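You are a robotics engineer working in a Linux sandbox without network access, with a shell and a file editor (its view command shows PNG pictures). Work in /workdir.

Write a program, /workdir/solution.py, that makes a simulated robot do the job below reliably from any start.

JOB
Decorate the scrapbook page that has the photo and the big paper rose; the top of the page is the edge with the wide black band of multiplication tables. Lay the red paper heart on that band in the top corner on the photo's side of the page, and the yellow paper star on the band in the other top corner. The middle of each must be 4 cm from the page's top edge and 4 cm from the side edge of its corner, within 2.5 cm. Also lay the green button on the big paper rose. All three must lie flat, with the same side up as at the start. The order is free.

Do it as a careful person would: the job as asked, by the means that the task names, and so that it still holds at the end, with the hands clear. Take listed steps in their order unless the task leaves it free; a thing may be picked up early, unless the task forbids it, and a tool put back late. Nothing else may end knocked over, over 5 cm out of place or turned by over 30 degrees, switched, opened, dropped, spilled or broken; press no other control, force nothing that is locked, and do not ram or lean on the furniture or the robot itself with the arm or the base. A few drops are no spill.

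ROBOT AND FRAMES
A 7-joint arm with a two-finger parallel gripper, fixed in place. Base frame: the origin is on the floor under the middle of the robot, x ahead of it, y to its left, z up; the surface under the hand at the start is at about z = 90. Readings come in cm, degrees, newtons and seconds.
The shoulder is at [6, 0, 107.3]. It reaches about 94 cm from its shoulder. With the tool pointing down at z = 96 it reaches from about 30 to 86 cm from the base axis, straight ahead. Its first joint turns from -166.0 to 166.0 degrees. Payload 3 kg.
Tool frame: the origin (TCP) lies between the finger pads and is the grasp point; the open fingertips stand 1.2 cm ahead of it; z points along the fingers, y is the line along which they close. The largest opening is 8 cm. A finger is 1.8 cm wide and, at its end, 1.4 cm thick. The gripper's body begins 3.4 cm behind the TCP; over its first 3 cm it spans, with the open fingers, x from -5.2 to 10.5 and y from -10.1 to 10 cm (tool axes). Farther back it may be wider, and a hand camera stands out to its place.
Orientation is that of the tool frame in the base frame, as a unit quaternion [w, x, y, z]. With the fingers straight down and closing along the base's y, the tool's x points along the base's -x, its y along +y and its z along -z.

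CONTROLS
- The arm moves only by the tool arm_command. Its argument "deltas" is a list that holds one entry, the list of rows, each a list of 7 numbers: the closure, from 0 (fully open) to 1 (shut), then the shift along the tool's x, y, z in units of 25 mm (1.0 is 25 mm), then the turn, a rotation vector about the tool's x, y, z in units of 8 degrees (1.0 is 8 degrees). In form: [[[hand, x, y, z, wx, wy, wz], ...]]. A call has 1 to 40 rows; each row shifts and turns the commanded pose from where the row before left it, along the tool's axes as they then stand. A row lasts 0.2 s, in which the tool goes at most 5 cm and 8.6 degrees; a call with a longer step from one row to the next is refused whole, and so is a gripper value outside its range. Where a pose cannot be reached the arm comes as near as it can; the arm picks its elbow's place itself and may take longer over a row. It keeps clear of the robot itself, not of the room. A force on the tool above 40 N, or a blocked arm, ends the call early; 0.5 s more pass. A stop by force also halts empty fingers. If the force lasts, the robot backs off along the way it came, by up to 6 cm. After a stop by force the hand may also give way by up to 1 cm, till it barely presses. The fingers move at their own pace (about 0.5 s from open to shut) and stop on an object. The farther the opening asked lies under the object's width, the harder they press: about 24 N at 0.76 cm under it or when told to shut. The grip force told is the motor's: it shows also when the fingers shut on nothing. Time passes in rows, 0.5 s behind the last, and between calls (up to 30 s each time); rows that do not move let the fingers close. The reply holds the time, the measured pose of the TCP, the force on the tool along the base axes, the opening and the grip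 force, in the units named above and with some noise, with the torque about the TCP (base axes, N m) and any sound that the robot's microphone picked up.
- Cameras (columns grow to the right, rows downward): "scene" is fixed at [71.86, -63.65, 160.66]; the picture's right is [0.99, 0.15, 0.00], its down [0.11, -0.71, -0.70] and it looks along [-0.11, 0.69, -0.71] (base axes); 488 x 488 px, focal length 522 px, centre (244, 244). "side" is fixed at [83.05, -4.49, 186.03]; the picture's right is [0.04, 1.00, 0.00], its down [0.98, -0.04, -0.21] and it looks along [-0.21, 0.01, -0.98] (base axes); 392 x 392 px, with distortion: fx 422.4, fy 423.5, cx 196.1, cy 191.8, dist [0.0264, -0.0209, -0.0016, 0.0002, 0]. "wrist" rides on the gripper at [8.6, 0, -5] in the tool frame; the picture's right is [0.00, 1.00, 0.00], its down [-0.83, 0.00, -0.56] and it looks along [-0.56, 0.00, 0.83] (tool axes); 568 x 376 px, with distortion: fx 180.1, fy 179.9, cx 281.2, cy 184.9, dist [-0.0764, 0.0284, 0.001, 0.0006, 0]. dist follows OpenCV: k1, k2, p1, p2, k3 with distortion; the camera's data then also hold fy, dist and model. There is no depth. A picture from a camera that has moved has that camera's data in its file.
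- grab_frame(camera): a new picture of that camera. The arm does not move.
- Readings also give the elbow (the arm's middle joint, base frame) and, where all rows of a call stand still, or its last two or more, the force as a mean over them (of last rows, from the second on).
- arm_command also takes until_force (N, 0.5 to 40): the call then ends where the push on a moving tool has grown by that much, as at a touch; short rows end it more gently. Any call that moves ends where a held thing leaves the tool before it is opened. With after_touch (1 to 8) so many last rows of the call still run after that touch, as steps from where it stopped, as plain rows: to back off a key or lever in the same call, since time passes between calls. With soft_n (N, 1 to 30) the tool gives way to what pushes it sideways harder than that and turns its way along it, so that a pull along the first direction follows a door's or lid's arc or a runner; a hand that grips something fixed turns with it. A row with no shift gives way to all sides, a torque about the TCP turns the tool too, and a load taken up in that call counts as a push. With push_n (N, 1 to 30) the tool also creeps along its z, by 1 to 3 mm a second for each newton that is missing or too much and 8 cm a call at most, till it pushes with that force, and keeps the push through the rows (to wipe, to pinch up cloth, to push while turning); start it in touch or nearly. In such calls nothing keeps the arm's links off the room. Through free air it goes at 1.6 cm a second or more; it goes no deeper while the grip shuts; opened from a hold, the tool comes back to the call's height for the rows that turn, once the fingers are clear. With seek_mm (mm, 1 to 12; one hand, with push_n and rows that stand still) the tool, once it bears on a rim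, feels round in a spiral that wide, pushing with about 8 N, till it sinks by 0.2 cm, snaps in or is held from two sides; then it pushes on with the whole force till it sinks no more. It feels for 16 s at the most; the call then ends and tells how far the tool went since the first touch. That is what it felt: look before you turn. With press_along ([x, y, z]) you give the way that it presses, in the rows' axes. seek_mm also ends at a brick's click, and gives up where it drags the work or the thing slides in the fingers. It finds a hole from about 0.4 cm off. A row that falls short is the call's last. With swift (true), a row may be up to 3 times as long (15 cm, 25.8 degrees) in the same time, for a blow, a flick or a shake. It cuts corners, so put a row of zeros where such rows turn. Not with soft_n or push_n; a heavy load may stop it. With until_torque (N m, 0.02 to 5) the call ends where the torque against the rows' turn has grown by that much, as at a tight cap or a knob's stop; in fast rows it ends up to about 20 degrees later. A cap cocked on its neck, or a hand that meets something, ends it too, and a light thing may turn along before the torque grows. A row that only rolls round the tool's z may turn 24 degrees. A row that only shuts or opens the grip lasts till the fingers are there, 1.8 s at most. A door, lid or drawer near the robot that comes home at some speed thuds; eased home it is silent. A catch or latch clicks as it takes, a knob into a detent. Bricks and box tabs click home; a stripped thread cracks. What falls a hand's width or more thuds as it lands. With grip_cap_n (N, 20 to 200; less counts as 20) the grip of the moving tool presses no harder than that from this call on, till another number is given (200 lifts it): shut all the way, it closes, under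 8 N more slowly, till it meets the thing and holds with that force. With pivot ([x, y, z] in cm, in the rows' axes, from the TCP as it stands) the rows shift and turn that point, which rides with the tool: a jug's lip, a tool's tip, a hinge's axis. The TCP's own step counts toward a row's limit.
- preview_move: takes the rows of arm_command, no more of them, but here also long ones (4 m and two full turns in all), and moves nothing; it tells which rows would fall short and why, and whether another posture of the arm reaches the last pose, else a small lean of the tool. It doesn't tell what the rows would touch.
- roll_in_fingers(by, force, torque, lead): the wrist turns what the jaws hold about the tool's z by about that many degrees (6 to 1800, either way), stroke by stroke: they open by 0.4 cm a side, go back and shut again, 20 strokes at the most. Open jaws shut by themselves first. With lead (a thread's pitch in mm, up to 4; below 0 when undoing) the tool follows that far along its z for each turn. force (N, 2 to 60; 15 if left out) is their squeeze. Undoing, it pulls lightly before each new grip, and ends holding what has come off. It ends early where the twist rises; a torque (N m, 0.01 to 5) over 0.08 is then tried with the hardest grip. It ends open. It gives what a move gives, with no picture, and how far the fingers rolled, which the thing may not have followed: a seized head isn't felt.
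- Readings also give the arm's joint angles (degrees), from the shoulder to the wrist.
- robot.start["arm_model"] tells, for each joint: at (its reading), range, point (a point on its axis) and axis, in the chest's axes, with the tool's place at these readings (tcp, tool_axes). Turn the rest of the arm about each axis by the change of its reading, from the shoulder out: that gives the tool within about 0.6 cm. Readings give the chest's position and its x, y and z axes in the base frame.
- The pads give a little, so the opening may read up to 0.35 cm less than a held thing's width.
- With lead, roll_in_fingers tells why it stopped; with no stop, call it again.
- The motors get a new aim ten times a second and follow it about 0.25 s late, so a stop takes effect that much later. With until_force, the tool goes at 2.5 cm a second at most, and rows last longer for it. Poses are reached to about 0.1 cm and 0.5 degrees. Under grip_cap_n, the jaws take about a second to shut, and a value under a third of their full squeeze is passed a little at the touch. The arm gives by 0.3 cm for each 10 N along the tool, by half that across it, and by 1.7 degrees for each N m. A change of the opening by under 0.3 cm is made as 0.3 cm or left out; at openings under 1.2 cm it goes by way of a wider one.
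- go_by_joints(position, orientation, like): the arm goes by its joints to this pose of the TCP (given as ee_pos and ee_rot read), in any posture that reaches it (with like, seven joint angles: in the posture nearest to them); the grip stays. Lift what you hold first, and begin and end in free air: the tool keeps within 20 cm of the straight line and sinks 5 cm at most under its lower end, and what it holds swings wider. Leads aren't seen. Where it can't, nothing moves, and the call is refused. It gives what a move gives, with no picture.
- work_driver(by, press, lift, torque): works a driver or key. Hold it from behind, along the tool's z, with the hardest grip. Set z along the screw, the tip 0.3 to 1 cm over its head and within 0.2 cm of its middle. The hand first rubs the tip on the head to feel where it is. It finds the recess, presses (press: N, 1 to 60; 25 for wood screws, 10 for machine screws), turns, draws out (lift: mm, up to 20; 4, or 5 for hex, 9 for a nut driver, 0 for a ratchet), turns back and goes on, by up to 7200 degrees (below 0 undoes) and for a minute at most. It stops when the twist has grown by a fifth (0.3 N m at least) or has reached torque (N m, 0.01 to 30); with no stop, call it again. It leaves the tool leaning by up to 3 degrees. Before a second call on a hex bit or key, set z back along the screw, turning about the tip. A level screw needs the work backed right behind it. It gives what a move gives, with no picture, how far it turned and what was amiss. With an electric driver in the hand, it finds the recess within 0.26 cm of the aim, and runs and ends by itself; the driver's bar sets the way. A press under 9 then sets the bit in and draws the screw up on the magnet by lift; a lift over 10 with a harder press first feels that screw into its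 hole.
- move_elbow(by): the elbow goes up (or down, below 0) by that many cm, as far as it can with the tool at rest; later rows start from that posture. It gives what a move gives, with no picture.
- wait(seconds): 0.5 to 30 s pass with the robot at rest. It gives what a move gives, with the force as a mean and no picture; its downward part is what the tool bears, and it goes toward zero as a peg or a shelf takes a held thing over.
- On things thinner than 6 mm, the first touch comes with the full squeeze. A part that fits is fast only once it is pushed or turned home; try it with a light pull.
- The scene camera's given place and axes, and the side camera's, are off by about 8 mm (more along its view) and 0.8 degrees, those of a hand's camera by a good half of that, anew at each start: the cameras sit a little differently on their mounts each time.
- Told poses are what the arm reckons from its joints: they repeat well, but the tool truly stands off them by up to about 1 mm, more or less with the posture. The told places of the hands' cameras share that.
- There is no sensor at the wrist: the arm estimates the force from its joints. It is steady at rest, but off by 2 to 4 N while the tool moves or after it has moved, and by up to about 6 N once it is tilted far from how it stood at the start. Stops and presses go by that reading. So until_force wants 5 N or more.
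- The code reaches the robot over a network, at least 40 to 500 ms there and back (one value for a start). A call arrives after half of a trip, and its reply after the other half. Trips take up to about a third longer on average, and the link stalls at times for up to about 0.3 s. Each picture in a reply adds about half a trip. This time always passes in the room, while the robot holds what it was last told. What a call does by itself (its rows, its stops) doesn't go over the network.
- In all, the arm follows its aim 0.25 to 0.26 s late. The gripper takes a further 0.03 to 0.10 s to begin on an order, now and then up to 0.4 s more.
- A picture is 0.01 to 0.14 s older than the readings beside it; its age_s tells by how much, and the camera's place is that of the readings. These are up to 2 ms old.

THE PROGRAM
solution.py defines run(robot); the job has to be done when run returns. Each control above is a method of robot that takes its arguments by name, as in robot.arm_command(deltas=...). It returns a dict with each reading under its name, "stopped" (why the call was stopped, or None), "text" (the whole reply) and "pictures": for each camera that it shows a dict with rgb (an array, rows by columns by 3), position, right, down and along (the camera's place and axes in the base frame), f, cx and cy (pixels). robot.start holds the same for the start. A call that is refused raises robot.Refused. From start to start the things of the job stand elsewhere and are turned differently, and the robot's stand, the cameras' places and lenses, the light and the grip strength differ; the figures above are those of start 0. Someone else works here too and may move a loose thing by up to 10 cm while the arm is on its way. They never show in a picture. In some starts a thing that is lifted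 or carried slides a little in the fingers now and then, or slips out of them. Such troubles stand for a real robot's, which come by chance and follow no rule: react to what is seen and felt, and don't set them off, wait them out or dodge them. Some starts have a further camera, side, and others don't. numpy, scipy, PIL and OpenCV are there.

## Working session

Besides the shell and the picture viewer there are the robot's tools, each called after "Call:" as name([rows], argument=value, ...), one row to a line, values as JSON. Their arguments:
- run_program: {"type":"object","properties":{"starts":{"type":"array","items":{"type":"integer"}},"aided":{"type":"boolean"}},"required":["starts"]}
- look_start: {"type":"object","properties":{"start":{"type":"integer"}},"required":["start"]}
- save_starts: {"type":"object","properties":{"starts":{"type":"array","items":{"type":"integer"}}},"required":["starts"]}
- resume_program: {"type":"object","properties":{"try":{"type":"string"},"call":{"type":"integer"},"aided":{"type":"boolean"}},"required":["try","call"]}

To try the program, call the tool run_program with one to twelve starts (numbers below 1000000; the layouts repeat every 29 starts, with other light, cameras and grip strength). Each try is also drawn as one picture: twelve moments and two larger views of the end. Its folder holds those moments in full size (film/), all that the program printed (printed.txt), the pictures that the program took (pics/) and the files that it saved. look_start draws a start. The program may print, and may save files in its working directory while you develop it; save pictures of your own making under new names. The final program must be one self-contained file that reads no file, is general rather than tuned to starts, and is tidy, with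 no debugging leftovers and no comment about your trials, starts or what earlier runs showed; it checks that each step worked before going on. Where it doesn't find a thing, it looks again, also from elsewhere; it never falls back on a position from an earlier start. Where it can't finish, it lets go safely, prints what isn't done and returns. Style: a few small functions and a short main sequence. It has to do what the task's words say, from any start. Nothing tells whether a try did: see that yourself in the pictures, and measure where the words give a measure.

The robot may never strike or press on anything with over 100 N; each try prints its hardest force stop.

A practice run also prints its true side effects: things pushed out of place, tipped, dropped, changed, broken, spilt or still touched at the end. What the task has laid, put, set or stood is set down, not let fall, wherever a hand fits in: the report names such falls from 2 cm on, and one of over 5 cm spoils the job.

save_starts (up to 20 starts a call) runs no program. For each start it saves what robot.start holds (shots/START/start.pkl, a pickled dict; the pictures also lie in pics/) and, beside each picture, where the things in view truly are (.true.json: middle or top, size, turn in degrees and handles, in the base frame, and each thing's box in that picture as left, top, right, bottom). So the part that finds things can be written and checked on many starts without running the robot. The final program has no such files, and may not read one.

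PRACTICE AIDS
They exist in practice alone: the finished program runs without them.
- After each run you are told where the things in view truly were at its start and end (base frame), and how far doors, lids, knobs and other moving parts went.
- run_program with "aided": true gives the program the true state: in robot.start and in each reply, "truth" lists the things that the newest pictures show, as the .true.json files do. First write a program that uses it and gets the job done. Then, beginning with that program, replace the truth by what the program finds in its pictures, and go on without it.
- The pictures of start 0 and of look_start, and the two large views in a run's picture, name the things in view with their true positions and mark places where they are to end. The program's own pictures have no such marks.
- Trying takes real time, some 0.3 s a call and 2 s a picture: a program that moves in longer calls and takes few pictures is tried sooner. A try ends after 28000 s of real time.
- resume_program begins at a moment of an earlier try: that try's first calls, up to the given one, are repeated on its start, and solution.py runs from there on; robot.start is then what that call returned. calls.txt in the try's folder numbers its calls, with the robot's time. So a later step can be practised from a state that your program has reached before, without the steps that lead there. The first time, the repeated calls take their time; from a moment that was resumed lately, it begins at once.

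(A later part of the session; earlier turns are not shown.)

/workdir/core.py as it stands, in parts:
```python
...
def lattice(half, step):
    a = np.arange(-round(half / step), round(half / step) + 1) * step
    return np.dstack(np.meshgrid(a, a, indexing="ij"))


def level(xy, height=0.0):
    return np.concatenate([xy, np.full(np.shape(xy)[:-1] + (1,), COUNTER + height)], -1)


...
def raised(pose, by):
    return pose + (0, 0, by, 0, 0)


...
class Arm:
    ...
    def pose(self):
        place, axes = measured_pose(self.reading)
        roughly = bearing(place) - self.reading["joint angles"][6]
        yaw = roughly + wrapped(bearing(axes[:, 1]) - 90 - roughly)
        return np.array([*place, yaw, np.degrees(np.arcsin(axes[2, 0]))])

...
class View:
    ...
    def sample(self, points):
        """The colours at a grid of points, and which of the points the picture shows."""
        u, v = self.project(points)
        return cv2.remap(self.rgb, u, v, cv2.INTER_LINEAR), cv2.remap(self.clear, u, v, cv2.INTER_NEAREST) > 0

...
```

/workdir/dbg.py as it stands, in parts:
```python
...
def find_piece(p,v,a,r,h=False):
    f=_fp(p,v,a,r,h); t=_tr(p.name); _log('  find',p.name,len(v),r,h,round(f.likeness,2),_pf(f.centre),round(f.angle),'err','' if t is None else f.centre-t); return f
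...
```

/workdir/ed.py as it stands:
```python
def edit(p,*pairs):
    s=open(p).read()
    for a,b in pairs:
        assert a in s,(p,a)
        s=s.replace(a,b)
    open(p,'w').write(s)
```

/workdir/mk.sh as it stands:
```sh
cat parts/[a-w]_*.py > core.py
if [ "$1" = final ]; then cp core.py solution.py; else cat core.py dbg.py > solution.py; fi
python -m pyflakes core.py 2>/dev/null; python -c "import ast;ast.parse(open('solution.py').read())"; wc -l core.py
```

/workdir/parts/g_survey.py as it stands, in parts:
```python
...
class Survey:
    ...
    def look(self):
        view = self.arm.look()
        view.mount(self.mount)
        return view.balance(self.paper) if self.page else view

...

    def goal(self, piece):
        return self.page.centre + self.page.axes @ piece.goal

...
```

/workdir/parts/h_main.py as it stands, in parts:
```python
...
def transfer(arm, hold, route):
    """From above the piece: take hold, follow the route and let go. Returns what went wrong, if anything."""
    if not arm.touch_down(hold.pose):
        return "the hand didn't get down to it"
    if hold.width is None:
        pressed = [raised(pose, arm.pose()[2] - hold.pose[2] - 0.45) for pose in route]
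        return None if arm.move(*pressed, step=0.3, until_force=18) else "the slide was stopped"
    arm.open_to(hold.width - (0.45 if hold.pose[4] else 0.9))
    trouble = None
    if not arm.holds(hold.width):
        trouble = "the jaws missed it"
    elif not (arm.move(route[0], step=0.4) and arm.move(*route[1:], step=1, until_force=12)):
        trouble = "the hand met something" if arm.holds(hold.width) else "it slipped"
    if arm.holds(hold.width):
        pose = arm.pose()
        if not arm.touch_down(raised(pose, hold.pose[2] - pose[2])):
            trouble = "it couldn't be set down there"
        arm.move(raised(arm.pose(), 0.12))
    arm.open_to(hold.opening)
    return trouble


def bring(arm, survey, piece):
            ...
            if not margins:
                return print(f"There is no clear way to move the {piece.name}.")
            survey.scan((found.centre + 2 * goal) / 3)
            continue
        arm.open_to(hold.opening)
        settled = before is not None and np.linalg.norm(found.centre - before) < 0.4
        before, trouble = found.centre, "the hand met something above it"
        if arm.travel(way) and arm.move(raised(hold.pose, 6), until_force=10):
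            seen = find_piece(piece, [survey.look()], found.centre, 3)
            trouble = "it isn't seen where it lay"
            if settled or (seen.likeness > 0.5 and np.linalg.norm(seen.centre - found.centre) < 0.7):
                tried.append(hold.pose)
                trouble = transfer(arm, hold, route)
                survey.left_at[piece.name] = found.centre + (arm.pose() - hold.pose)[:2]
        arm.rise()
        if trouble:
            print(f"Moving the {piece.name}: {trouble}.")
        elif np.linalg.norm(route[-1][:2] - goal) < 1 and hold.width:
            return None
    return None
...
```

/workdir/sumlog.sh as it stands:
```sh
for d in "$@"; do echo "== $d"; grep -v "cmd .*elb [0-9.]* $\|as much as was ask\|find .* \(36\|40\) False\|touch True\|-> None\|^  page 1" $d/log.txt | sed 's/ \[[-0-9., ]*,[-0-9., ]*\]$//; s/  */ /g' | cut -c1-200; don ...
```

Call:
run_program(starts=[48,40,35,47,36,77], aided=true)

```text
start 48: the program ran to its end; ended at 728 s after 406 calls; force stops 0; side effects: none; picture: runs/020_start48/film.png
truly, at the start (base frame, cm): paper heart middle [52.9, -12.1, 90.1], turned -153.0 degrees; scrapbook page middle [75.0, -5.0, 90.0], turned 90.0 degrees; paper star middle [56.8, 7.7, 90.1], turned 89.0 degrees; button middle [33.8, 10.5, 90.1], turned 132.0 degrees; paper rose middle [73.9, -7.2, 90.3], turned 90.0 degrees; buttons drawer middle [36.0, -12.9, 97.0], slid to 0.0 (shut 0.0, open 7.5); studs drawer middle [36.0, -12.9, 92.0], slid to 0.0 (shut 0.0, open 7.5); gems drawer middle [36.0, -5.0, 97.0], slid to 0.0 (shut 0.0, open 7.5); trim chest middle [35.4, -5.0, 95.2], turned 90.0 degrees; spares drawer middle [36.0, -5.0, 92.0], slid to 0.0 (shut 0.0, open 7.5); ruler middle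 [37.0, -45.0, 90.1], turned 93.0 degrees; tape runner middle [50.9, -23.2, 90.8], turned 12.0 degrees; tags drawer middle [36.1, 2.8, 97.0], slid to 0.0 (shut 0.0, open 7.5); script paper middle [55.9, -36.4, 92.3], its own corners [[58.4, -43.4, 92.4], [61.7, -31.8, 92.5], [53.5, -29.5, 92.1], [50.2, -41.0, 91.6]], 100% lying open; scraps drawer middle [36.1, 2.8, 92.0], slid to 0.0 (shut 0.0, open 7.5)
truly, at the end (base frame, cm): paper heart middle [63.8, 5.9, 90.2], turned -153.0 degrees; scrapbook page middle [74.9, -5.0, 90.0], turned 90.0 degrees; paper star middle [63.8, -16.3, 90.2], turned 88.0 degrees; button middle [71.8, -6.4, 90.7], turned 132.0 degrees; paper rose middle [73.9, -7.1, 90.4], turned 90.0 degrees; park photo middle [79.7, -0.8, 90.1], turned 90.0 degrees; ink blending tool middle [85.1, 26.0, 95.6], turned 76.0 degrees; clear cap middle [64.4, 28.8, 100.2], turned 38.0 degrees; pearl mist pump middle [64.4, 28.8, 100.3], slid to -0.0 (shut 0.0, open 0.5); border punch lever middle [72.8, 28.0, 93.5], turned to -0.0 degrees (shut 0.0, open 14.0); brown ink pad middle [85.8, 25.8, 91.0], turned 77.0 degrees; border punch middle [72.8, 27.7, 91.2], turned 80.0 degrees; curved paper scrap middle [59.8, 18.0, 90.2], turned 90.0 degrees; lid of the brown ink pad middle [85.8, 25.8, 90.6], turned 77.0 degrees; pearl mist bottle middle [64.4, 28.8, 94.6], turned 38.0 degrees; checked paper scrap middle [57.0, 17.9, 90.2], turned 90.0 degrees
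truly, parts that move: buttons drawer slides from 0 (shut) to 75 (open) mm: 0 at the start, 0 to 0 on the way, 0 at the end; studs drawer slides from 0 (shut) to 75 (open) mm: 0 at the start, 0 to 0 on the way, 0 at the end; gems drawer slides from 0 (shut) to 75 (open) mm: 0 at the start, 0 to 0 on the way, 0 at the end; spares drawer slides from 0 (shut) to 75 (open) mm: 0 at the start, 0 to 0 on the way, 0 at the end; tags drawer slides from 0 (shut) to 75 (open) mm: 0 at the start, 0 to 0 on the way, 0 at the end; scraps drawer slides from 0 (shut) to 75 (open) mm: 0 at the start, 0 to 0 on the way, 0 at the end; pearl mist pump slides from 0 (shut) to 5 (open) mm: -0 at the start, -0 to -0 on the way, -0 at the end; border punch lever turns from 0 (shut) to 14 (open) degrees: -0 at the start, -0 to -0 on the way, -0 at the end
Moving the button: it isn't seen where it lay.
Moving the button: it isn't seen where it lay.
Moving the button: the slide was stopped.
Moving the button: it isn't seen where it lay.
The heart, the star and the button lie in their places.

start 40: the program ran to its end; ended at 444 s after 418 calls; force stops 0; side effects: none; picture: runs/020_start40/film.png
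truly, at the start (base frame, cm): paper heart middle [43.3, 19.3, 90.1], turned 145.0 degrees; scrapbook page middle [56.6, 63.6, 90.0], turned 135.0 degrees; paper star middle [30.3, 62.1, 90.1], turned 119.0 degrees; button middle [18.4, 47.7, 90.1], turned 78.0 degrees; paper rose middle [57.3, 61.3, 90.3], turned 135.0 degrees; buttons drawer middle [34.5, 30.5, 97.0], slid to 0.0 (shut 0.0, open 7.5); gems drawer middle [29.0, 36.0, 97.0], slid to 0.0 (shut 0.0, open 7.5); trim chest middle [28.5, 35.6, 95.2], turned 135.0 degrees; studs drawer middle [34.5, 30.5, 92.0], slid to 0.0 (shut 0.0, open 7.5); spares drawer middle [29.0, 36.0, 92.0], slid to 0.0 (shut 0.0, open 7.5); tags drawer middle [23.4, 41.6, 97.0], slid to 0.0 (shut 0.0, open 7.5); tape runner middle [52.4, 33.7, 90.8], turned 57.0 degrees; scraps drawer middle [23.4, 41.6, 92.0], slid to 0.0 (shut 0.0, open 7.5); script paper middle [65.3, 27.9, 92.3], its own corners [[71.9, 24.8, 92.4], [66.1, 35.2, 92.5], [58.7, 31.1, 92.1], [64.5, 20.7, 91.6]], 100% lying open; ruler middle [58.0, 8.5, 90.1], turned 138.0 degrees; hole punch lever middle [12.3, 54.9, 95.8], turned to -0.0 degrees (shut 0.0, open 16.0)
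truly, at the end (base frame, cm): paper heart middle [40.8, 64.0, 90.2], turned 154.0 degrees; scrapbook page middle [56.6, 63.7, 90.0], turned 135.0 degrees; paper star middle [56.3, 47.8, 90.2], turned 119.0 degrees; button middle [55.1, 60.5, 90.7], turned 77.0 degrees; paper rose middle [57.3, 61.4, 90.4], turned 135.0 degrees; park photo middle [57.0, 70.0, 90.1], turned 135.0 degrees; clear cap middle [25.2, 80.0, 100.2], turned 83.0 degrees; pearl mist pump middle [25.2, 80.0, 100.3], slid to -0.0 (shut 0.0, open 0.5); checked paper scrap middle [27.6, 67.2, 90.2], turned 135.0 degrees; border punch lever middle [31.7, 85.4, 93.5], turned to -0.0 degrees (shut 0.0, open 14.0); pearl mist bottle middle [25.2, 80.0, 94.6], turned 83.0 degrees; border punch middle [31.8, 85.2, 91.2], turned 125.0 degrees; ink blending tool middle [41.8, 92.7, 95.6], turned 121.0 degrees; large paper scrap middle [23.6, 70.0, 90.2], turned 135.0 degrees; brown ink pad middle [42.4, 93.0, 91.0], turned 122.0 degrees; lid of the brown ink pad middle [42.4, 93.0, 90.6], turned 122.0 degrees
truly, parts that move: buttons drawer slides from 0 (shut) to 75 (open) mm: 0 at the start, 0 to 0 on the way, 0 at the end; gems drawer slides from 0 (shut) to 75 (open) mm: 0 at the start, 0 to 0 on the way, 0 at the end; studs drawer slides from 0 (shut) to 75 (open) mm: 0 at the start, 0 to 0 on the way, 0 at the end; spares drawer slides from 0 (shut) to 75 (open) mm: 0 at the start, 0 to 0 on the way, 0 at the end; tags drawer slides from 0 (shut) to 75 (open) mm: 0 at the start, 0 to 0 on the way, 0 at the end; scraps drawer slides from 0 (shut) to 75 (open) mm: 0 at the start, 0 to 0 on the way, 0 at the end; hole punch lever turns from 0 (shut) to 16 (open) degrees: -0 at the start, -0 to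 -0 on the way, -0 at the end; pearl mist pump slides from 0 (shut) to 5 (open) mm: -0 at the start, -0 to -0 on the way, -0 at the end
Moving the heart: the jaws missed it.
Moving the button: it isn't seen where it lay.
The heart, the star and the button lie in their places.

start 35: the program ran to its end; ended at 488 s after 450 calls; force stops 0; side effects: none; picture: runs/020_start35/film.png
truly, at the start (base frame, cm): paper heart middle [37.6, 15.6, 90.1], turned 130.0 degrees; scrapbook page middle [56.6, 56.6, 90.0], turned 135.0 degrees; paper star middle [37.2, 49.3, 90.1], turned 85.0 degrees; button middle [45.9, 36.4, 90.1], turned 102.0 degrees; paper rose middle [57.3, 54.3, 90.3], turned 135.0 degrees; hole punch lever middle [12.3, 47.8, 95.8], turned to -0.0 degrees (shut 0.0, open 16.0); water glass middle [0.0, 56.6, 94.6], turned 135.0 degrees; hole punch middle [11.7, 47.0, 91.9], turned 140.0 degrees; tags drawer middle [23.4, 34.5, 97.0], slid to 0.0 (shut 0.0, open 7.5); lid of the black ink pad middle [9.6, 70.1, 91.3], turned -97.0 degrees; tiny paper scrap middle [25.6, 54.7, 90.0], turned 135.0 degrees; large paper scrap middle [23.6, 62.9, 90.2], turned 135.0 degrees; scraps drawer middle [23.4, 34.5, 92.0], slid to 0.0 (shut 0.0, open 7.5); sponge middle [-9.2, 70.0, 91.6]; red checked paper scrap middle [20.1, 66.9, 90.2], turned 135.0 degrees; clear cap middle [1.4, 80.6, 100.2], turned 155.0 degrees
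truly, at the end (base frame, cm): paper heart middle [39.8, 57.3, 90.2], turned -170.0 degrees; scrapbook page middle [55.6, 57.1, 90.0], turned 135.0 degrees; paper star middle [56.1, 41.4, 90.2], turned 84.0 degrees; button middle [54.5, 53.1, 90.7], turned 102.0 degrees; paper rose middle [56.5, 54.9, 90.4], turned 135.0 degrees; park photo middle [56.1, 63.4, 90.1], turned 135.0 degrees; clear cap middle [25.2, 73.0, 100.2], turned 83.0 degrees; pearl mist pump middle [25.2, 73.0, 100.3], slid to -0.0 (shut 0.0, open 0.5); curved paper scrap middle [29.6, 62.1, 90.2], turned 135.0 degrees; checked paper scrap middle [27.6, 60.1, 90.2], turned 135.0 degrees; border punch lever middle [31.7, 78.3, 93.5], turned to -0.0 degrees (shut 0.0, open 14.0); pearl mist bottle middle [25.2, 73.0, 94.6], turned 83.0 degrees; border punch middle [31.8, 78.1, 91.2], turned 125.0 degrees; tiny paper scrap middle [25.6, 54.7, 90.0], turned 135.0 degrees; ink blending tool middle [41.8, 85.7, 95.6], turned 121.0 degrees; large paper scrap middle [23.6, 62.9, 90.2], turned 135.0 degrees
truly, parts that move: hole punch lever turns from 0 (shut) to 16 (open) degrees: -0 at the start, -0 to -0 on the way, -0 at the end; tags drawer slides from 0 (shut) to 75 (open) mm: 0 at the start, 0 to 0 on the way, 0 at the end; scraps drawer slides from 0 (shut) to 75 (open) mm: 0 at the start, 0 to 0 on the way, 0 at the end; buttons drawer slides from 0 (shut) to 75 (open) mm: 0 at the start, 0 to 0 on the way, 0 at the end; studs drawer slides from 0 (shut) to 75 (open) mm: 0 at the start, 0 to 0 on the way, 0 at the end; gems drawer slides from 0 (shut) to 75 (open) mm: 0 at the start, 0 to 0 on the way, 0 at the end; spares drawer slides from 0 (shut) to 75 (open) mm: 0 at the start, 0 to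 0 on the way, 0 at the end; pearl mist pump slides from 0 (shut) to 5 (open) mm: -0 at the start, -0 to -0 on the way, -0 at the end
The heart, the star and the button lie in their places.

start 47: the program ran to its end; ended at 369 s after 247 calls; force stops 0; side effects: none; picture: runs/020_start47/film.png
truly, at the start (base frame, cm): paper heart middle [42.9, 35.4, 90.1], turned -176.0 degrees; scrapbook page middle [53.0, 53.0, 90.0], turned 135.0 degrees; paper star middle [23.8, 39.4, 90.1], turned -54.0 degrees; button middle [30.0, 59.7, 90.1], turned -17.0 degrees; paper rose middle [53.8, 50.7, 90.3], turned 135.0 degrees; buttons drawer middle [31.0, 19.9, 97.0], slid to 0.0 (shut 0.0, open 7.5); gems drawer middle [25.4, 25.4, 97.0], slid to 0.0 (shut 0.0, open 7.5); trim chest middle [25.0, 25.0, 95.2], turned 135.0 degrees; studs drawer middle [31.0, 19.9, 92.0], slid to 0.0 (shut 0.0, open 7.5); spares drawer middle [25.4, 25.4, 92.0], slid to 0.0 (shut 0.0, open 7.5); tape runner middle [48.9, 23.1, 90.8], turned 57.0 degrees; tags drawer middle [19.9, 31.0, 97.0], slid to 0.0 (shut 0.0, open 7.5); scraps drawer middle [19.9, 31.0, 92.0], slid to 0.0 (shut 0.0, open 7.5); script paper middle [61.8, 17.3, 92.3], its own corners [[68.4, 14.1, 92.4], [62.6, 24.6, 92.5], [55.2, 20.5, 92.1], [61.0, 10.1, 91.6]], 100% lying open; tiny paper scrap middle [22.0, 51.1, 90.0], turned 135.0 degrees; checked paper scrap middle [24.1, 56.5, 90.2], turned 135.0 degrees
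truly, at the end (base frame, cm): paper heart middle [37.3, 53.1, 90.2], turned -179.0 degrees; scrapbook page middle [53.0, 53.0, 90.0], turned 135.0 degrees; paper star middle [53.4, 37.3, 90.2], turned -56.0 degrees; button middle [51.7, 49.7, 90.7], turned -17.0 degrees; paper rose middle [53.8, 50.7, 90.4], turned 135.0 degrees; park photo middle [53.5, 59.4, 90.1], turned 135.0 degrees; curved paper scrap middle [26.0, 58.5, 90.2], turned 135.0 degrees; ink blending tool middle [38.3, 82.1, 95.6], turned 121.0 degrees; checked paper scrap middle [24.1, 56.5, 90.2], turned 135.0 degrees; clear cap middle [21.6, 69.4, 100.2], turned 83.0 degrees; pearl mist pump middle [21.6, 69.4, 100.3], slid to -0.0 (shut 0.0, open 0.5); border punch lever middle [28.2, 74.8, 93.5], turned to -0.0 degrees (shut 0.0, open 14.0); brown ink pad middle [38.9, 82.4, 91.0], turned 122.0 degrees; lid of the brown ink pad middle [38.9, 82.4, 90.6], turned 122.0 degrees; tiny paper scrap middle [22.0, 51.1, 90.0], turned 135.0 degrees; border punch middle [28.3, 74.6, 91.2], turned 125.0 degrees
truly, parts that move: buttons drawer slides from 0 (shut) to 75 (open) mm: 0 at the start, 0 to 0 on the way, 0 at the end; gems drawer slides from 0 (shut) to 75 (open) mm: 0 at the start, 0 to 0 on the way, 0 at the end; studs drawer slides from 0 (shut) to 75 (open) mm: 0 at the start, 0 to 0 on the way, 0 at the end; spares drawer slides from 0 (shut) to 75 (open) mm: 0 at the start, 0 to 0 on the way, 0 at the end; tags drawer slides from 0 (shut) to 75 (open) mm: 0 at the start, 0 to 0 on the way, 0 at the end; scraps drawer slides from 0 (shut) to 75 (open) mm: 0 at the start, 0 to 0 on the way, 0 at the end; pearl mist pump slides from 0 (shut) to 5 (open) mm: -0 at the start, -0 to -0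 on the way, -0 at the end; border punch lever turns from 0 (shut) to 14 (open) degrees: -0 at the start, -0 to -0 on the way, -0 at the end
Moving the star: it isn't seen where it lay.
The heart, the star and the button lie in their places.

start 36: the program ran to its end; ended at 539 s after 365 calls; force stops 0; side effects: none; picture: runs/020_start36/film.png
truly, at the start (base frame, cm): paper heart middle [39.0, 19.3, 90.1], turned -17.0 degrees; scrapbook page middle [56.6, 63.6, 90.0], turned 135.0 degrees; paper star middle [44.5, 50.0, 90.1], turned 168.0 degrees; button middle [33.2, 48.4, 90.1], turned -175.0 degrees; paper rose middle [57.3, 61.3, 90.3], turned 135.0 degrees; tags drawer middle [23.4, 41.6, 97.0], slid to 0.0 (shut 0.0, open 7.5); gems drawer middle [29.0, 36.0, 97.0], slid to 0.0 (shut 0.0, open 7.5); hole punch lever middle [12.3, 54.9, 95.8], turned to -0.0 degrees (shut 0.0, open 16.0); scraps drawer middle [23.4, 41.6, 92.0], slid to 0.0 (shut 0.0, open 7.5); trim chest middle [28.5, 35.6, 95.2], turned 135.0 degrees; hole punch middle [11.7, 54.1, 91.9], turned 140.0 degrees; spares drawer middle [29.0, 36.0, 92.0], slid to 0.0 (shut 0.0, open 7.5); buttons drawer middle [34.5, 30.5, 97.0], slid to 0.0 (shut 0.0, open 7.5); studs drawer middle [34.5, 30.5, 92.0], slid to 0.0 (shut 0.0, open 7.5); tiny paper scrap middle [25.6, 61.7, 90.0], turned 135.0 degrees; water glass middle [0.0, 63.6, 94.6], turned 135.0 degrees
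truly, at the end (base frame, cm): paper heart middle [41.2, 63.8, 90.2], turned 69.0 degrees; scrapbook page middle [56.6, 63.6, 90.0], turned 135.0 degrees; paper star middle [56.6, 47.7, 90.2], turned 168.0 degrees; button middle [55.1, 60.3, 90.7], turned 170.0 degrees; paper rose middle [57.3, 61.3, 90.4], turned 135.0 degrees; park photo middle [57.0, 70.0, 90.1], turned 135.0 degrees; clear cap middle [25.2, 80.0, 100.2], turned 83.0 degrees; pearl mist pump middle [25.2, 80.0, 100.3], slid to -0.0 (shut 0.0, open 0.5); curved paper scrap middle [29.6, 69.1, 90.2], turned 135.0 degrees; checked paper scrap middle [27.6, 67.2, 90.2], turned 135.0 degrees; border punch lever middle [31.7, 85.4, 93.5], turned to -0.0 degrees (shut 0.0, open 14.0); pearl mist bottle middle [25.2, 80.0, 94.6], turned 83.0 degrees; border punch middle [31.8, 85.2, 91.2], turned 125.0 degrees; ink blending tool middle [41.8, 92.7, 95.6], turned 121.0 degrees; large paper scrap middle [23.6, 70.0, 90.2], turned 135.0 degrees; brown ink pad middle [42.4, 93.0, 91.0], turned 122.0 degrees
truly, parts that move: tags drawer slides from 0 (shut) to 75 (open) mm: 0 at the start, 0 to 0 on the way, 0 at the end; gems drawer slides from 0 (shut) to 75 (open) mm: 0 at the start, 0 to 0 on the way, 0 at the end; hole punch lever turns from 0 (shut) to 16 (open) degrees: -0 at the start, -0 to -0 on the way, -0 at the end; scraps drawer slides from 0 (shut) to 75 (open) mm: 0 at the start, 0 to 0 on the way, 0 at the end; spares drawer slides from 0 (shut) to 75 (open) mm: 0 at the start, 0 to 0 on the way, 0 at the end; buttons drawer slides from 0 (shut) to 75 (open) mm: 0 at the start, 0 to 0 on the way, 0 at the end; studs drawer slides from 0 (shut) to 75 (open) mm: 0 at the start, 0 to 0 on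 the way, 0 at the end; pearl mist pump slides from 0 (shut) to 5 (open) mm: -0 at the start, -0 to -0 on the way, -0 at the end
Moving the heart: the jaws missed it.
The heart, the star and the button lie in their places.

start 77: the program ran to its end; ended at 665 s after 500 calls; force stops 0; side effects: none; picture: runs/020_start77/film.png
truly, at the start (base frame, cm): paper heart middle [52.9, -12.0, 90.1], turned -153.0 degrees; scrapbook page middle [75.0, -5.0, 90.0], turned 90.0 degrees; paper star middle [56.8, 7.7, 90.1], turned 89.0 degrees; button middle [33.8, 10.5, 90.1], turned 132.0 degrees; paper rose middle [73.9, -7.1, 90.3], turned 90.0 degrees; tags drawer middle [36.1, 2.9, 97.0], slid to 0.0 (shut 0.0, open 7.5); hole punch lever middle [37.5, 20.1, 95.8], turned to -0.0 degrees (shut 0.0, open 16.0); scraps drawer middle [36.1, 2.9, 92.0], slid to 0.0 (shut 0.0, open 7.5); gems drawer middle [36.1, -5.0, 97.0], slid to 0.0 (shut 0.0, open 7.5); hole punch middle [36.5, 20.0, 91.9], turned 95.0 degrees; trim chest middle [35.4, -4.9, 95.2], turned 90.0 degrees; spares drawer middle [36.1, -5.0, 92.0], slid to 0.0 (shut 0.0, open 7.5); tiny paper scrap middle [51.7, 15.6, 90.0], turned 90.0 degrees; buttons drawer middle [36.0, -12.8, 97.0], slid to 0.0 (shut 0.0, open 7.5); checked paper scrap middle [57.0, 18.0, 90.2], turned 90.0 degrees; studs drawer middle [36.0, -12.8, 92.0], slid to 0.0 (shut 0.0, open 7.5)
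truly, at the end (base frame, cm): paper heart middle [63.8, 6.2, 90.2], turned -152.0 degrees; scrapbook page middle [75.0, -4.9, 90.0], turned 90.0 degrees; paper star middle [63.7, -16.2, 90.2], turned 88.0 degrees; button middle [71.7, -6.2, 90.7], turned 135.0 degrees; paper rose middle [73.9, -7.1, 90.4], turned 90.0 degrees; park photo middle [79.8, -0.8, 90.1], turned 90.0 degrees; curved paper scrap middle [59.8, 18.0, 90.2], turned 90.0 degrees; ink blending tool middle [85.1, 26.1, 95.6], turned 76.0 degrees; checked paper scrap middle [57.0, 18.0, 90.2], turned 90.0 degrees; border punch lever middle [72.8, 28.0, 93.5], turned to -0.0 degrees (shut 0.0, open 14.0); brown ink pad middle [85.8, 25.8, 91.0], turned 78.0 degrees; lid of the brown ink pad middle [85.8, 25.8, 90.6], turned 78.0 degrees; tiny paper scrap middle [51.7, 15.6, 90.0], turned 90.0 degrees; border punch middle [72.8, 27.8, 91.2], turned 80.0 degrees; pearl mist bottle middle [64.4, 28.8, 94.6], turned 38.0 degrees; tape runner middle [50.9, -23.2, 90.8], turned 12.0 degrees
truly, parts that move: tags drawer slides from 0 (shut) to 75 (open) mm: 0 at the start, 0 to 0 on the way, 0 at the end; hole punch lever turns from 0 (shut) to 16 (open) degrees: -0 at the start, -0 to -0 on the way, -0 at the end; scraps drawer slides from 0 (shut) to 75 (open) mm: 0 at the start, 0 to 0 on the way, 0 at the end; gems drawer slides from 0 (shut) to 75 (open) mm: 0 at the start, 0 to 0 on the way, 0 at the end; spares drawer slides from 0 (shut) to 75 (open) mm: 0 at the start, 0 to 0 on the way, 0 at the end; buttons drawer slides from 0 (shut) to 75 (open) mm: 0 at the start, 0 to 0 on the way, 0 at the end; studs drawer slides from 0 (shut) to 75 (open) mm: 0 at the start, 0 to 0 on the way, 0 at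 the end; border punch lever turns from 0 (shut) to 14 (open) degrees: -0 at the start, -0 to -0 on the way, -0 at the end
Moving the heart: the jaws missed it.
Moving the button: it isn't seen where it lay.
Moving the button: it isn't seen where it lay.
Moving the button: it isn't seen where it lay.
The heart, the star and the button lie in their places.
```

```bash
cd /workdir; for s in 48 40 35 47 36 77; do echo $s $(grep "^scan" runs/020_start$s/log.txt | sed 's/.*tilts //; s/ pg.*//' | tr -d ' ' | uniq | tr '\n' ' '); done; for s in 48 77; do echo == $s; sed -n '/find button/,$p' runs/020_start$s/log.txt | grep "find button 9 6 False\|find button 1 3\|TRANSFER\|->\|touch\|SHORT" | sed 's/  */ /g' | cut -c1-150; done
```

```text
48 [(0,90.0),(0,90.0),(0,90.0)] [(0,90.1),(0,90.0),(0,90.0)] [(0,90.1),(0,90.1),(0,90.0)] [(0,90.1),(0,90.1),(0,90.6)]
40 [(0,90.0),(0,90.0),(0,90.0)] [(0,90.1),(0,90.0),(0,90.0)] [(0,90.1),(0,90.1),(0,90.0)] [(0,90.1),(0,90.1),(0,90.6)]
35 [(0,90.0),(0,90.0),(0,90.0)] [(0,90.1),(0,90.0),(0,90.0)] [(0,90.1),(0,90.1),(0,90.0)] [(0,90.1),(0,90.1),(0,90.6)]
47 [(0,90.0),(0,90.0),(0,90.0)] [(0,90.1),(0,90.0),(0,90.0)] [(0,90.1),(0,90.1),(0,90.0)] [(0,90.1),(0,90.1),(0,90.6)]
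36 [(0,90.0),(0,90.0),(0,90.0)] [(0,90.1),(0,90.0),(0,90.0)] [(0,90.1),(0,90.1),(0,90.0)] [(0,90.1),(0,90.1),(0,90.6)]
77 [(0,90.0),(0,90.0),(0,90.0)] [(0,90.1),(0,90.0),(0,90.0)] [(0,90.1),(0,90.1),(0,90.0)] [(0,90.1),(0,90.1),(0,90.6)]
== 48
 find button 9 6 False 0.99 [-41.32 15.69] 0 err [0.05 0.05]
 find button 1 3 False 0.15 [-41.26 15.7 ] -2 err [0.11 0.06]
 find button 9 6 False 0.99 [-41.32 15.7 ] -14 err [0.05 0.06]
 find button 1 3 False 0.01 [-40.97 16.05] -1 err [0.4 0.42]
 TRANSFER [-46.82 16.9 1.69 71.98 15. ] None clr 0.7 route 5 [-46.82 16.9 1.69 71.98 15. ] [-46.32 17.4 1.69 71.98 15. ] [-45.82 17.4 1.69 71.98 15. ]
 touch True [ 0.06 0.07 -0.01 -0.11 -0.13]
 -> None
 find button 9 6 False 0.99 [-39.41 16.5 ] -12 err [ 0.05 -0.04]
 find button 1 3 False 0.0 [-42.4 13.51] 0 err [-2.94 -3.03]
 find button 9 6 False 1.0 [-39.41 16.54] 1 err [0.06 0. ]
 find button 1 3 False 0.12 [-39.4 16.55] 5 err [0.06 0.01]
 TRANSFER [-44.6 18.75 1.64 59.98 10. ] None clr 0.43 route 5 [-44.6 18.75 1.64 59.98 10. ] [-44.1 18.75 1.64 59.98 10. ] [-43.6 18.75 1.64 59.98 10. 
 touch True [ 0.08 -0. -0.02 0.25 -0.07]
 -> the slide was stopped
 find button 9 6 False 0.99 [-37.56 16.68] 0 err [0.01 0.05]
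 find button 1 3 False 0.0 [-40.3 19.81] 12 err [-2.74 3.18]
 find button 9 6 False 0.99 [-37.53 16.63] 0 err [ 0.04 -0. ]
 find button 1 3 False 0.0 [-40.52 13.64] 0 err [-2.95 -2.99]
 TRANSFER [-31.96 17.5 1.64 -88.02 10. ] None clr 0.88 route 12 [-31.96 17.5 1.64 -88.02 10. ] [-28.46 17.5 1.64 -88.02 10. ] [-24.46 18. 1.64 -88.02 
 touch True [ 0.04 -0.02 0. -0.03 0.31]
 -> None
 find button 9 6 False 0.97 [-27.15 15.66] 30 err [0.01 0.03]
 find button 1 3 False 0.99 [-27.22 15.63] 2 err [-0.05 0. ]
 TRANSFER [-27.15 15.66 1.2 -0.25 0. ] 1.9 clr 2.27 route 21 [-27.15 15.66 2.6 -0.25 0. ] [-17.15 10.66 2.6 -0.25 0. ] [-10.16 3.66 2.6 -0.25 0. ] [-3
 touch True [ 0.05 -0.02 0.05 0. 0.23]
 touch True [ 0.01 -0.04 0.6 0. 0. ]
 -> None
== 77
 find button 9 6 False 0.94 [-41.18 15.39] 2 err [-0.08 0.11]
 find button 1 3 False 0.08 [-41.2 15.3] -2 err [-0.1 0.01]
 find button 9 6 False 0.98 [-41.15 15.42] 0 err [-0.06 0.13]
 find button 1 3 False 0.06 [-41.15 14.98] 0 err [-0.06 -0.3 ]
 TRANSFER [-46.65 16.62 1.69 72.01 15. ] None clr 0.75 route 5 [-46.65 16.62 1.69 72.01 15. ] [-46.15 17.12 1.69 72.01 15. ] [-45.65 17.62 1.69 72.01 
 touch True [ 0.06 -0. 0.05 0.03 0.05]
 -> None
 find button 9 6 False 0.99 [-39.26 16.37] 3 err [-0.06 0.09]
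 find button 1 3 False 0.46 [-39.43 16.26] 46 err [-0.23 -0.03]
 find button 9 6 False 0.92 [-39.28 16.36] -6 err [-0.08 0.07]
 find button 1 3 False 0.5 [-39.37 16.29] 47 err [-0.17 0. ]
 TRANSFER [-44.61 18.2 1.64 64.01 10. ] None clr 0.77 route 3 [-44.61 18.2 1.64 64.01 10. ] [-44.11 18.2 1.64 64.01 10. ] [-43.61 18.2 1.64 64.01 10. 
 touch True [ 0.06 -0.03 0. 0.03 0.08]
 -> None
 find button 9 6 False 0.99 [-38.29 16.39] 0 err [-0.09 0.11]
 find button 1 3 False 0.0 [-42.01 18.63] -56 err [-3.81 2.34]
 find button 9 6 False 0.99 [-38.31 16.41] 1 err [-0.11 0.12]
 find button 1 3 False 0.0 [-42.16 14.62] 58 err [-3.96 -1.67]
 TRANSFER [-32.83 17.78 1.57 -83.99 5. ] None clr 0.4 route 14 [-32.83 17.78 1.57 -83.99 5. ] [-30.33 17.28 1.57 -83.99 5. ] [-26.33 17.78 1.57 -83.99
 touch True [ 0.02 -0.02 0.04 0.01 0.45]
 -> None
 find button 9 6 False 0.99 [-27.25 15.34] 1 err [-0.06 0.15]
 find button 1 3 False 0.96 [-27.22 15.35] 2 err [-0.02 0.16]
 TRANSFER [-27.25 15.34 1.2 181.44 0. ] 1.9 clr 2.39 route 19 [-27.25 15.34 2.6 181.44 0. ] [-20.25 9.34 2.6 181.44 0. ] [-10.25 3.34 2.6 181.44 0. ] 
 touch True [-0.03 0.03 0.03 0.06 0. ]
 touch True [ 0.03 -0.04 0.72 0. 0. ]
 -> None
```

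```bash
cd /workdir && grep -v "find\|  page" runs/020_start35/log.txt | sed 's/  */ /g; s/tilts.* pg/pg/; s/stopped in row \([0-9]*\).*/STOP \1/' | cut -c1-120 | tail -32
```

```text
scan [45.82 36.48] [-21.79 -6.65] 9 t 282.3 cpu 57 pv 74 pg [56.0, 56.4] 135.0
 cmd 4 {'until_force': 10} 302.3 [45.87, 36.37, 97.2] w 3.14 0.2 F [0.2, 0.3, -0.8] elb 137.89 
 TRANSFER [-21.76 -6.75 1.2 34.73 0. ] 1.9 clr 2.37 route 14 [-21.76 -6.75 2.6 34.73 0. ] [-16.11 -2.5 2.6 34.73 0. ] [-
 cmd 6 {'until_force': 7} 305.5 [45.9, 36.43, 92.17] w 3.14 0.0 F [0.2, 0.9, -1.1] elb 136.7 
 cmd 12 {'until_force': 6} 308.1 [45.91, 36.38, 91.26] w 3.14 0.3 F [-0.6, -0.2, 0.2] elb 136.5 STOP 10
 touch True [ 0. -0.06 0.06 0.06 0.09]
 cmd 2 {'grip_cap_n': 20} 309.8 [45.91, 36.38, 91.26] w 1.79 20.0 F [-0.4, 0.4, -0.3] elb 136.5 
 cmd 4 {} 311.3 [45.88, 36.38, 92.55] w 1.79 19.5 F [0.0, 0.9, -1.2] elb 136.89 
 cmd 30 {'until_force': 12} 320.3 [55.18, 53.37, 92.74] w 1.79 19.6 F [-0.9, 0.8, -0.7] elb 126.2 
 cmd 1 {'until_force': 7} 321.2 [55.21, 53.4, 92.23] w 1.79 18.7 F [-0.6, 1.7, -0.8] elb 126.1 
 cmd 12 {'until_force': 6} 323.2 [55.22, 53.47, 91.84] w 1.79 19.6 F [-1.2, 0.3, 0.1] elb 125.8 STOP 7
 touch True [ 0.04 0.1 0.64 0. -0.03]
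 cmd 1 {} 324.1 [55.2, 53.46, 91.96] w 1.79 19.2 F [0.0, 0.4, -0.7] elb 125.9 
 cmd 2 {'grip_cap_n': 20} 325.4 [55.2, 53.46, 91.96] w 3.07 0.1 F [-0.1, 0.4, -0.9] elb 125.9 
 -> None
scan [50.89 50.93] [-8. -0.] 9 t 365.5 cpu 68 pv 121 pg [56.0, 56.4] 135.0
scan [55.2 53.46] [-2.58 -1.57] 9 t 419.7 cpu 78 pv 197 pg [56.0, 56.4] 135.0
 cmd 4 {'until_force': 10} 448.4 [55.31, 53.45, 97.2] w 3.14 0.1 F [-0.7, 0.7, -1.6] elb 126.2 
 TRANSFER [ -2.45 -1.58 1.2 -21.09 0. ] 1.9 clr 2.4 route 3 [ -2.45 -1.58 2.6 -21.09 0. ] [ -3.15 -0.88 2.6 -21.09 0. ] 
 cmd 6 {'until_force': 7} 451.5 [55.29, 53.57, 92.18] w 3.14 0.0 F [0.4, 0.3, -1.0] elb 124.6 
 cmd 12 {'until_force': 6} 453.5 [55.26, 53.59, 91.83] w 3.14 0.0 F [-0.4, 0.3, 0.4] elb 124.49 STOP 6
 touch True [-0.04 0.05 0.63 -0.01 0.02]
 cmd 2 {'grip_cap_n': 20} 455.1 [55.26, 53.59, 91.84] w 1.79 20.6 F [-0.1, 0.4, -0.8] elb 124.49 
 cmd 2 {} 456.2 [55.29, 53.57, 92.6] w 1.79 19.8 F [0.2, 0.7, -1.8] elb 124.8 
 cmd 2 {'until_force': 12} 457.5 [54.53, 53.2, 92.59] w 1.79 19.6 F [0.0, 0.6, -0.5] elb 125.52 
 cmd 1 {'until_force': 7} 458.4 [54.49, 53.21, 92.18] w 1.79 19.8 F [-0.4, 0.3, -1.3] elb 125.4 
 cmd 12 {'until_force': 6} 460.3 [54.55, 53.18, 91.84] w 1.79 19.9 F [-0.9, 0.6, -0.4] elb 125.29 STOP 6
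 touch True [ 0.02 -0.02 0.64 -0. 0.02]
 cmd 1 {} 461.1 [54.53, 53.2, 91.94] w 1.79 19.6 F [-0.3, 0.9, -1.3] elb 125.3 
 cmd 2 {'grip_cap_n': 20} 462.4 [54.53, 53.2, 91.93] w 3.07 0.1 F [-0.2, 1.0, -1.2] elb 125.3 
 -> None
scan [50.25 50.74] [-8. 0.] 9 t 488.0 cpu 88 pv 220 pg [55.6, 57.1] 135.0
```

```bash
cd /workdir && python - <<'E'
from ed import edit
edit('parts/g_survey.py',
('''    def goal(self, piece):
''','''    def seems_gone(self, piece, found):
        """Whether a last look shows the piece's spot, unhidden by the hand, without the piece on it."""
        view = self.look()
        seen = find_piece(piece, [view], found.centre, 3)
        in_sight = view.sample(level(found.centre + lattice(piece.radius, 0.5)))[1].all()
        return in_sight and (seen.likeness < 0.5 or np.linalg.norm(seen.centre - found.centre) > 0.7)

    def goal(self, piece):
'''))
edit('parts/h_main.py',
('''            seen = find_piece(piece, [survey.look()], found.centre, 3)
            trouble = "it isn't seen where it lay"
            if settled or (seen.likeness > 0.5 and np.linalg.norm(seen.centre - found.centre) < 0.7):
''','''            trouble = "it isn't seen where it lay"
            if settled or not survey.seems_gone(piece, found):
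'''),
('raised(arm.pose(), 0.12)','raised(arm.pose(), 0.25)'))
E
sh mk.sh
```

```text
855 core.py
```

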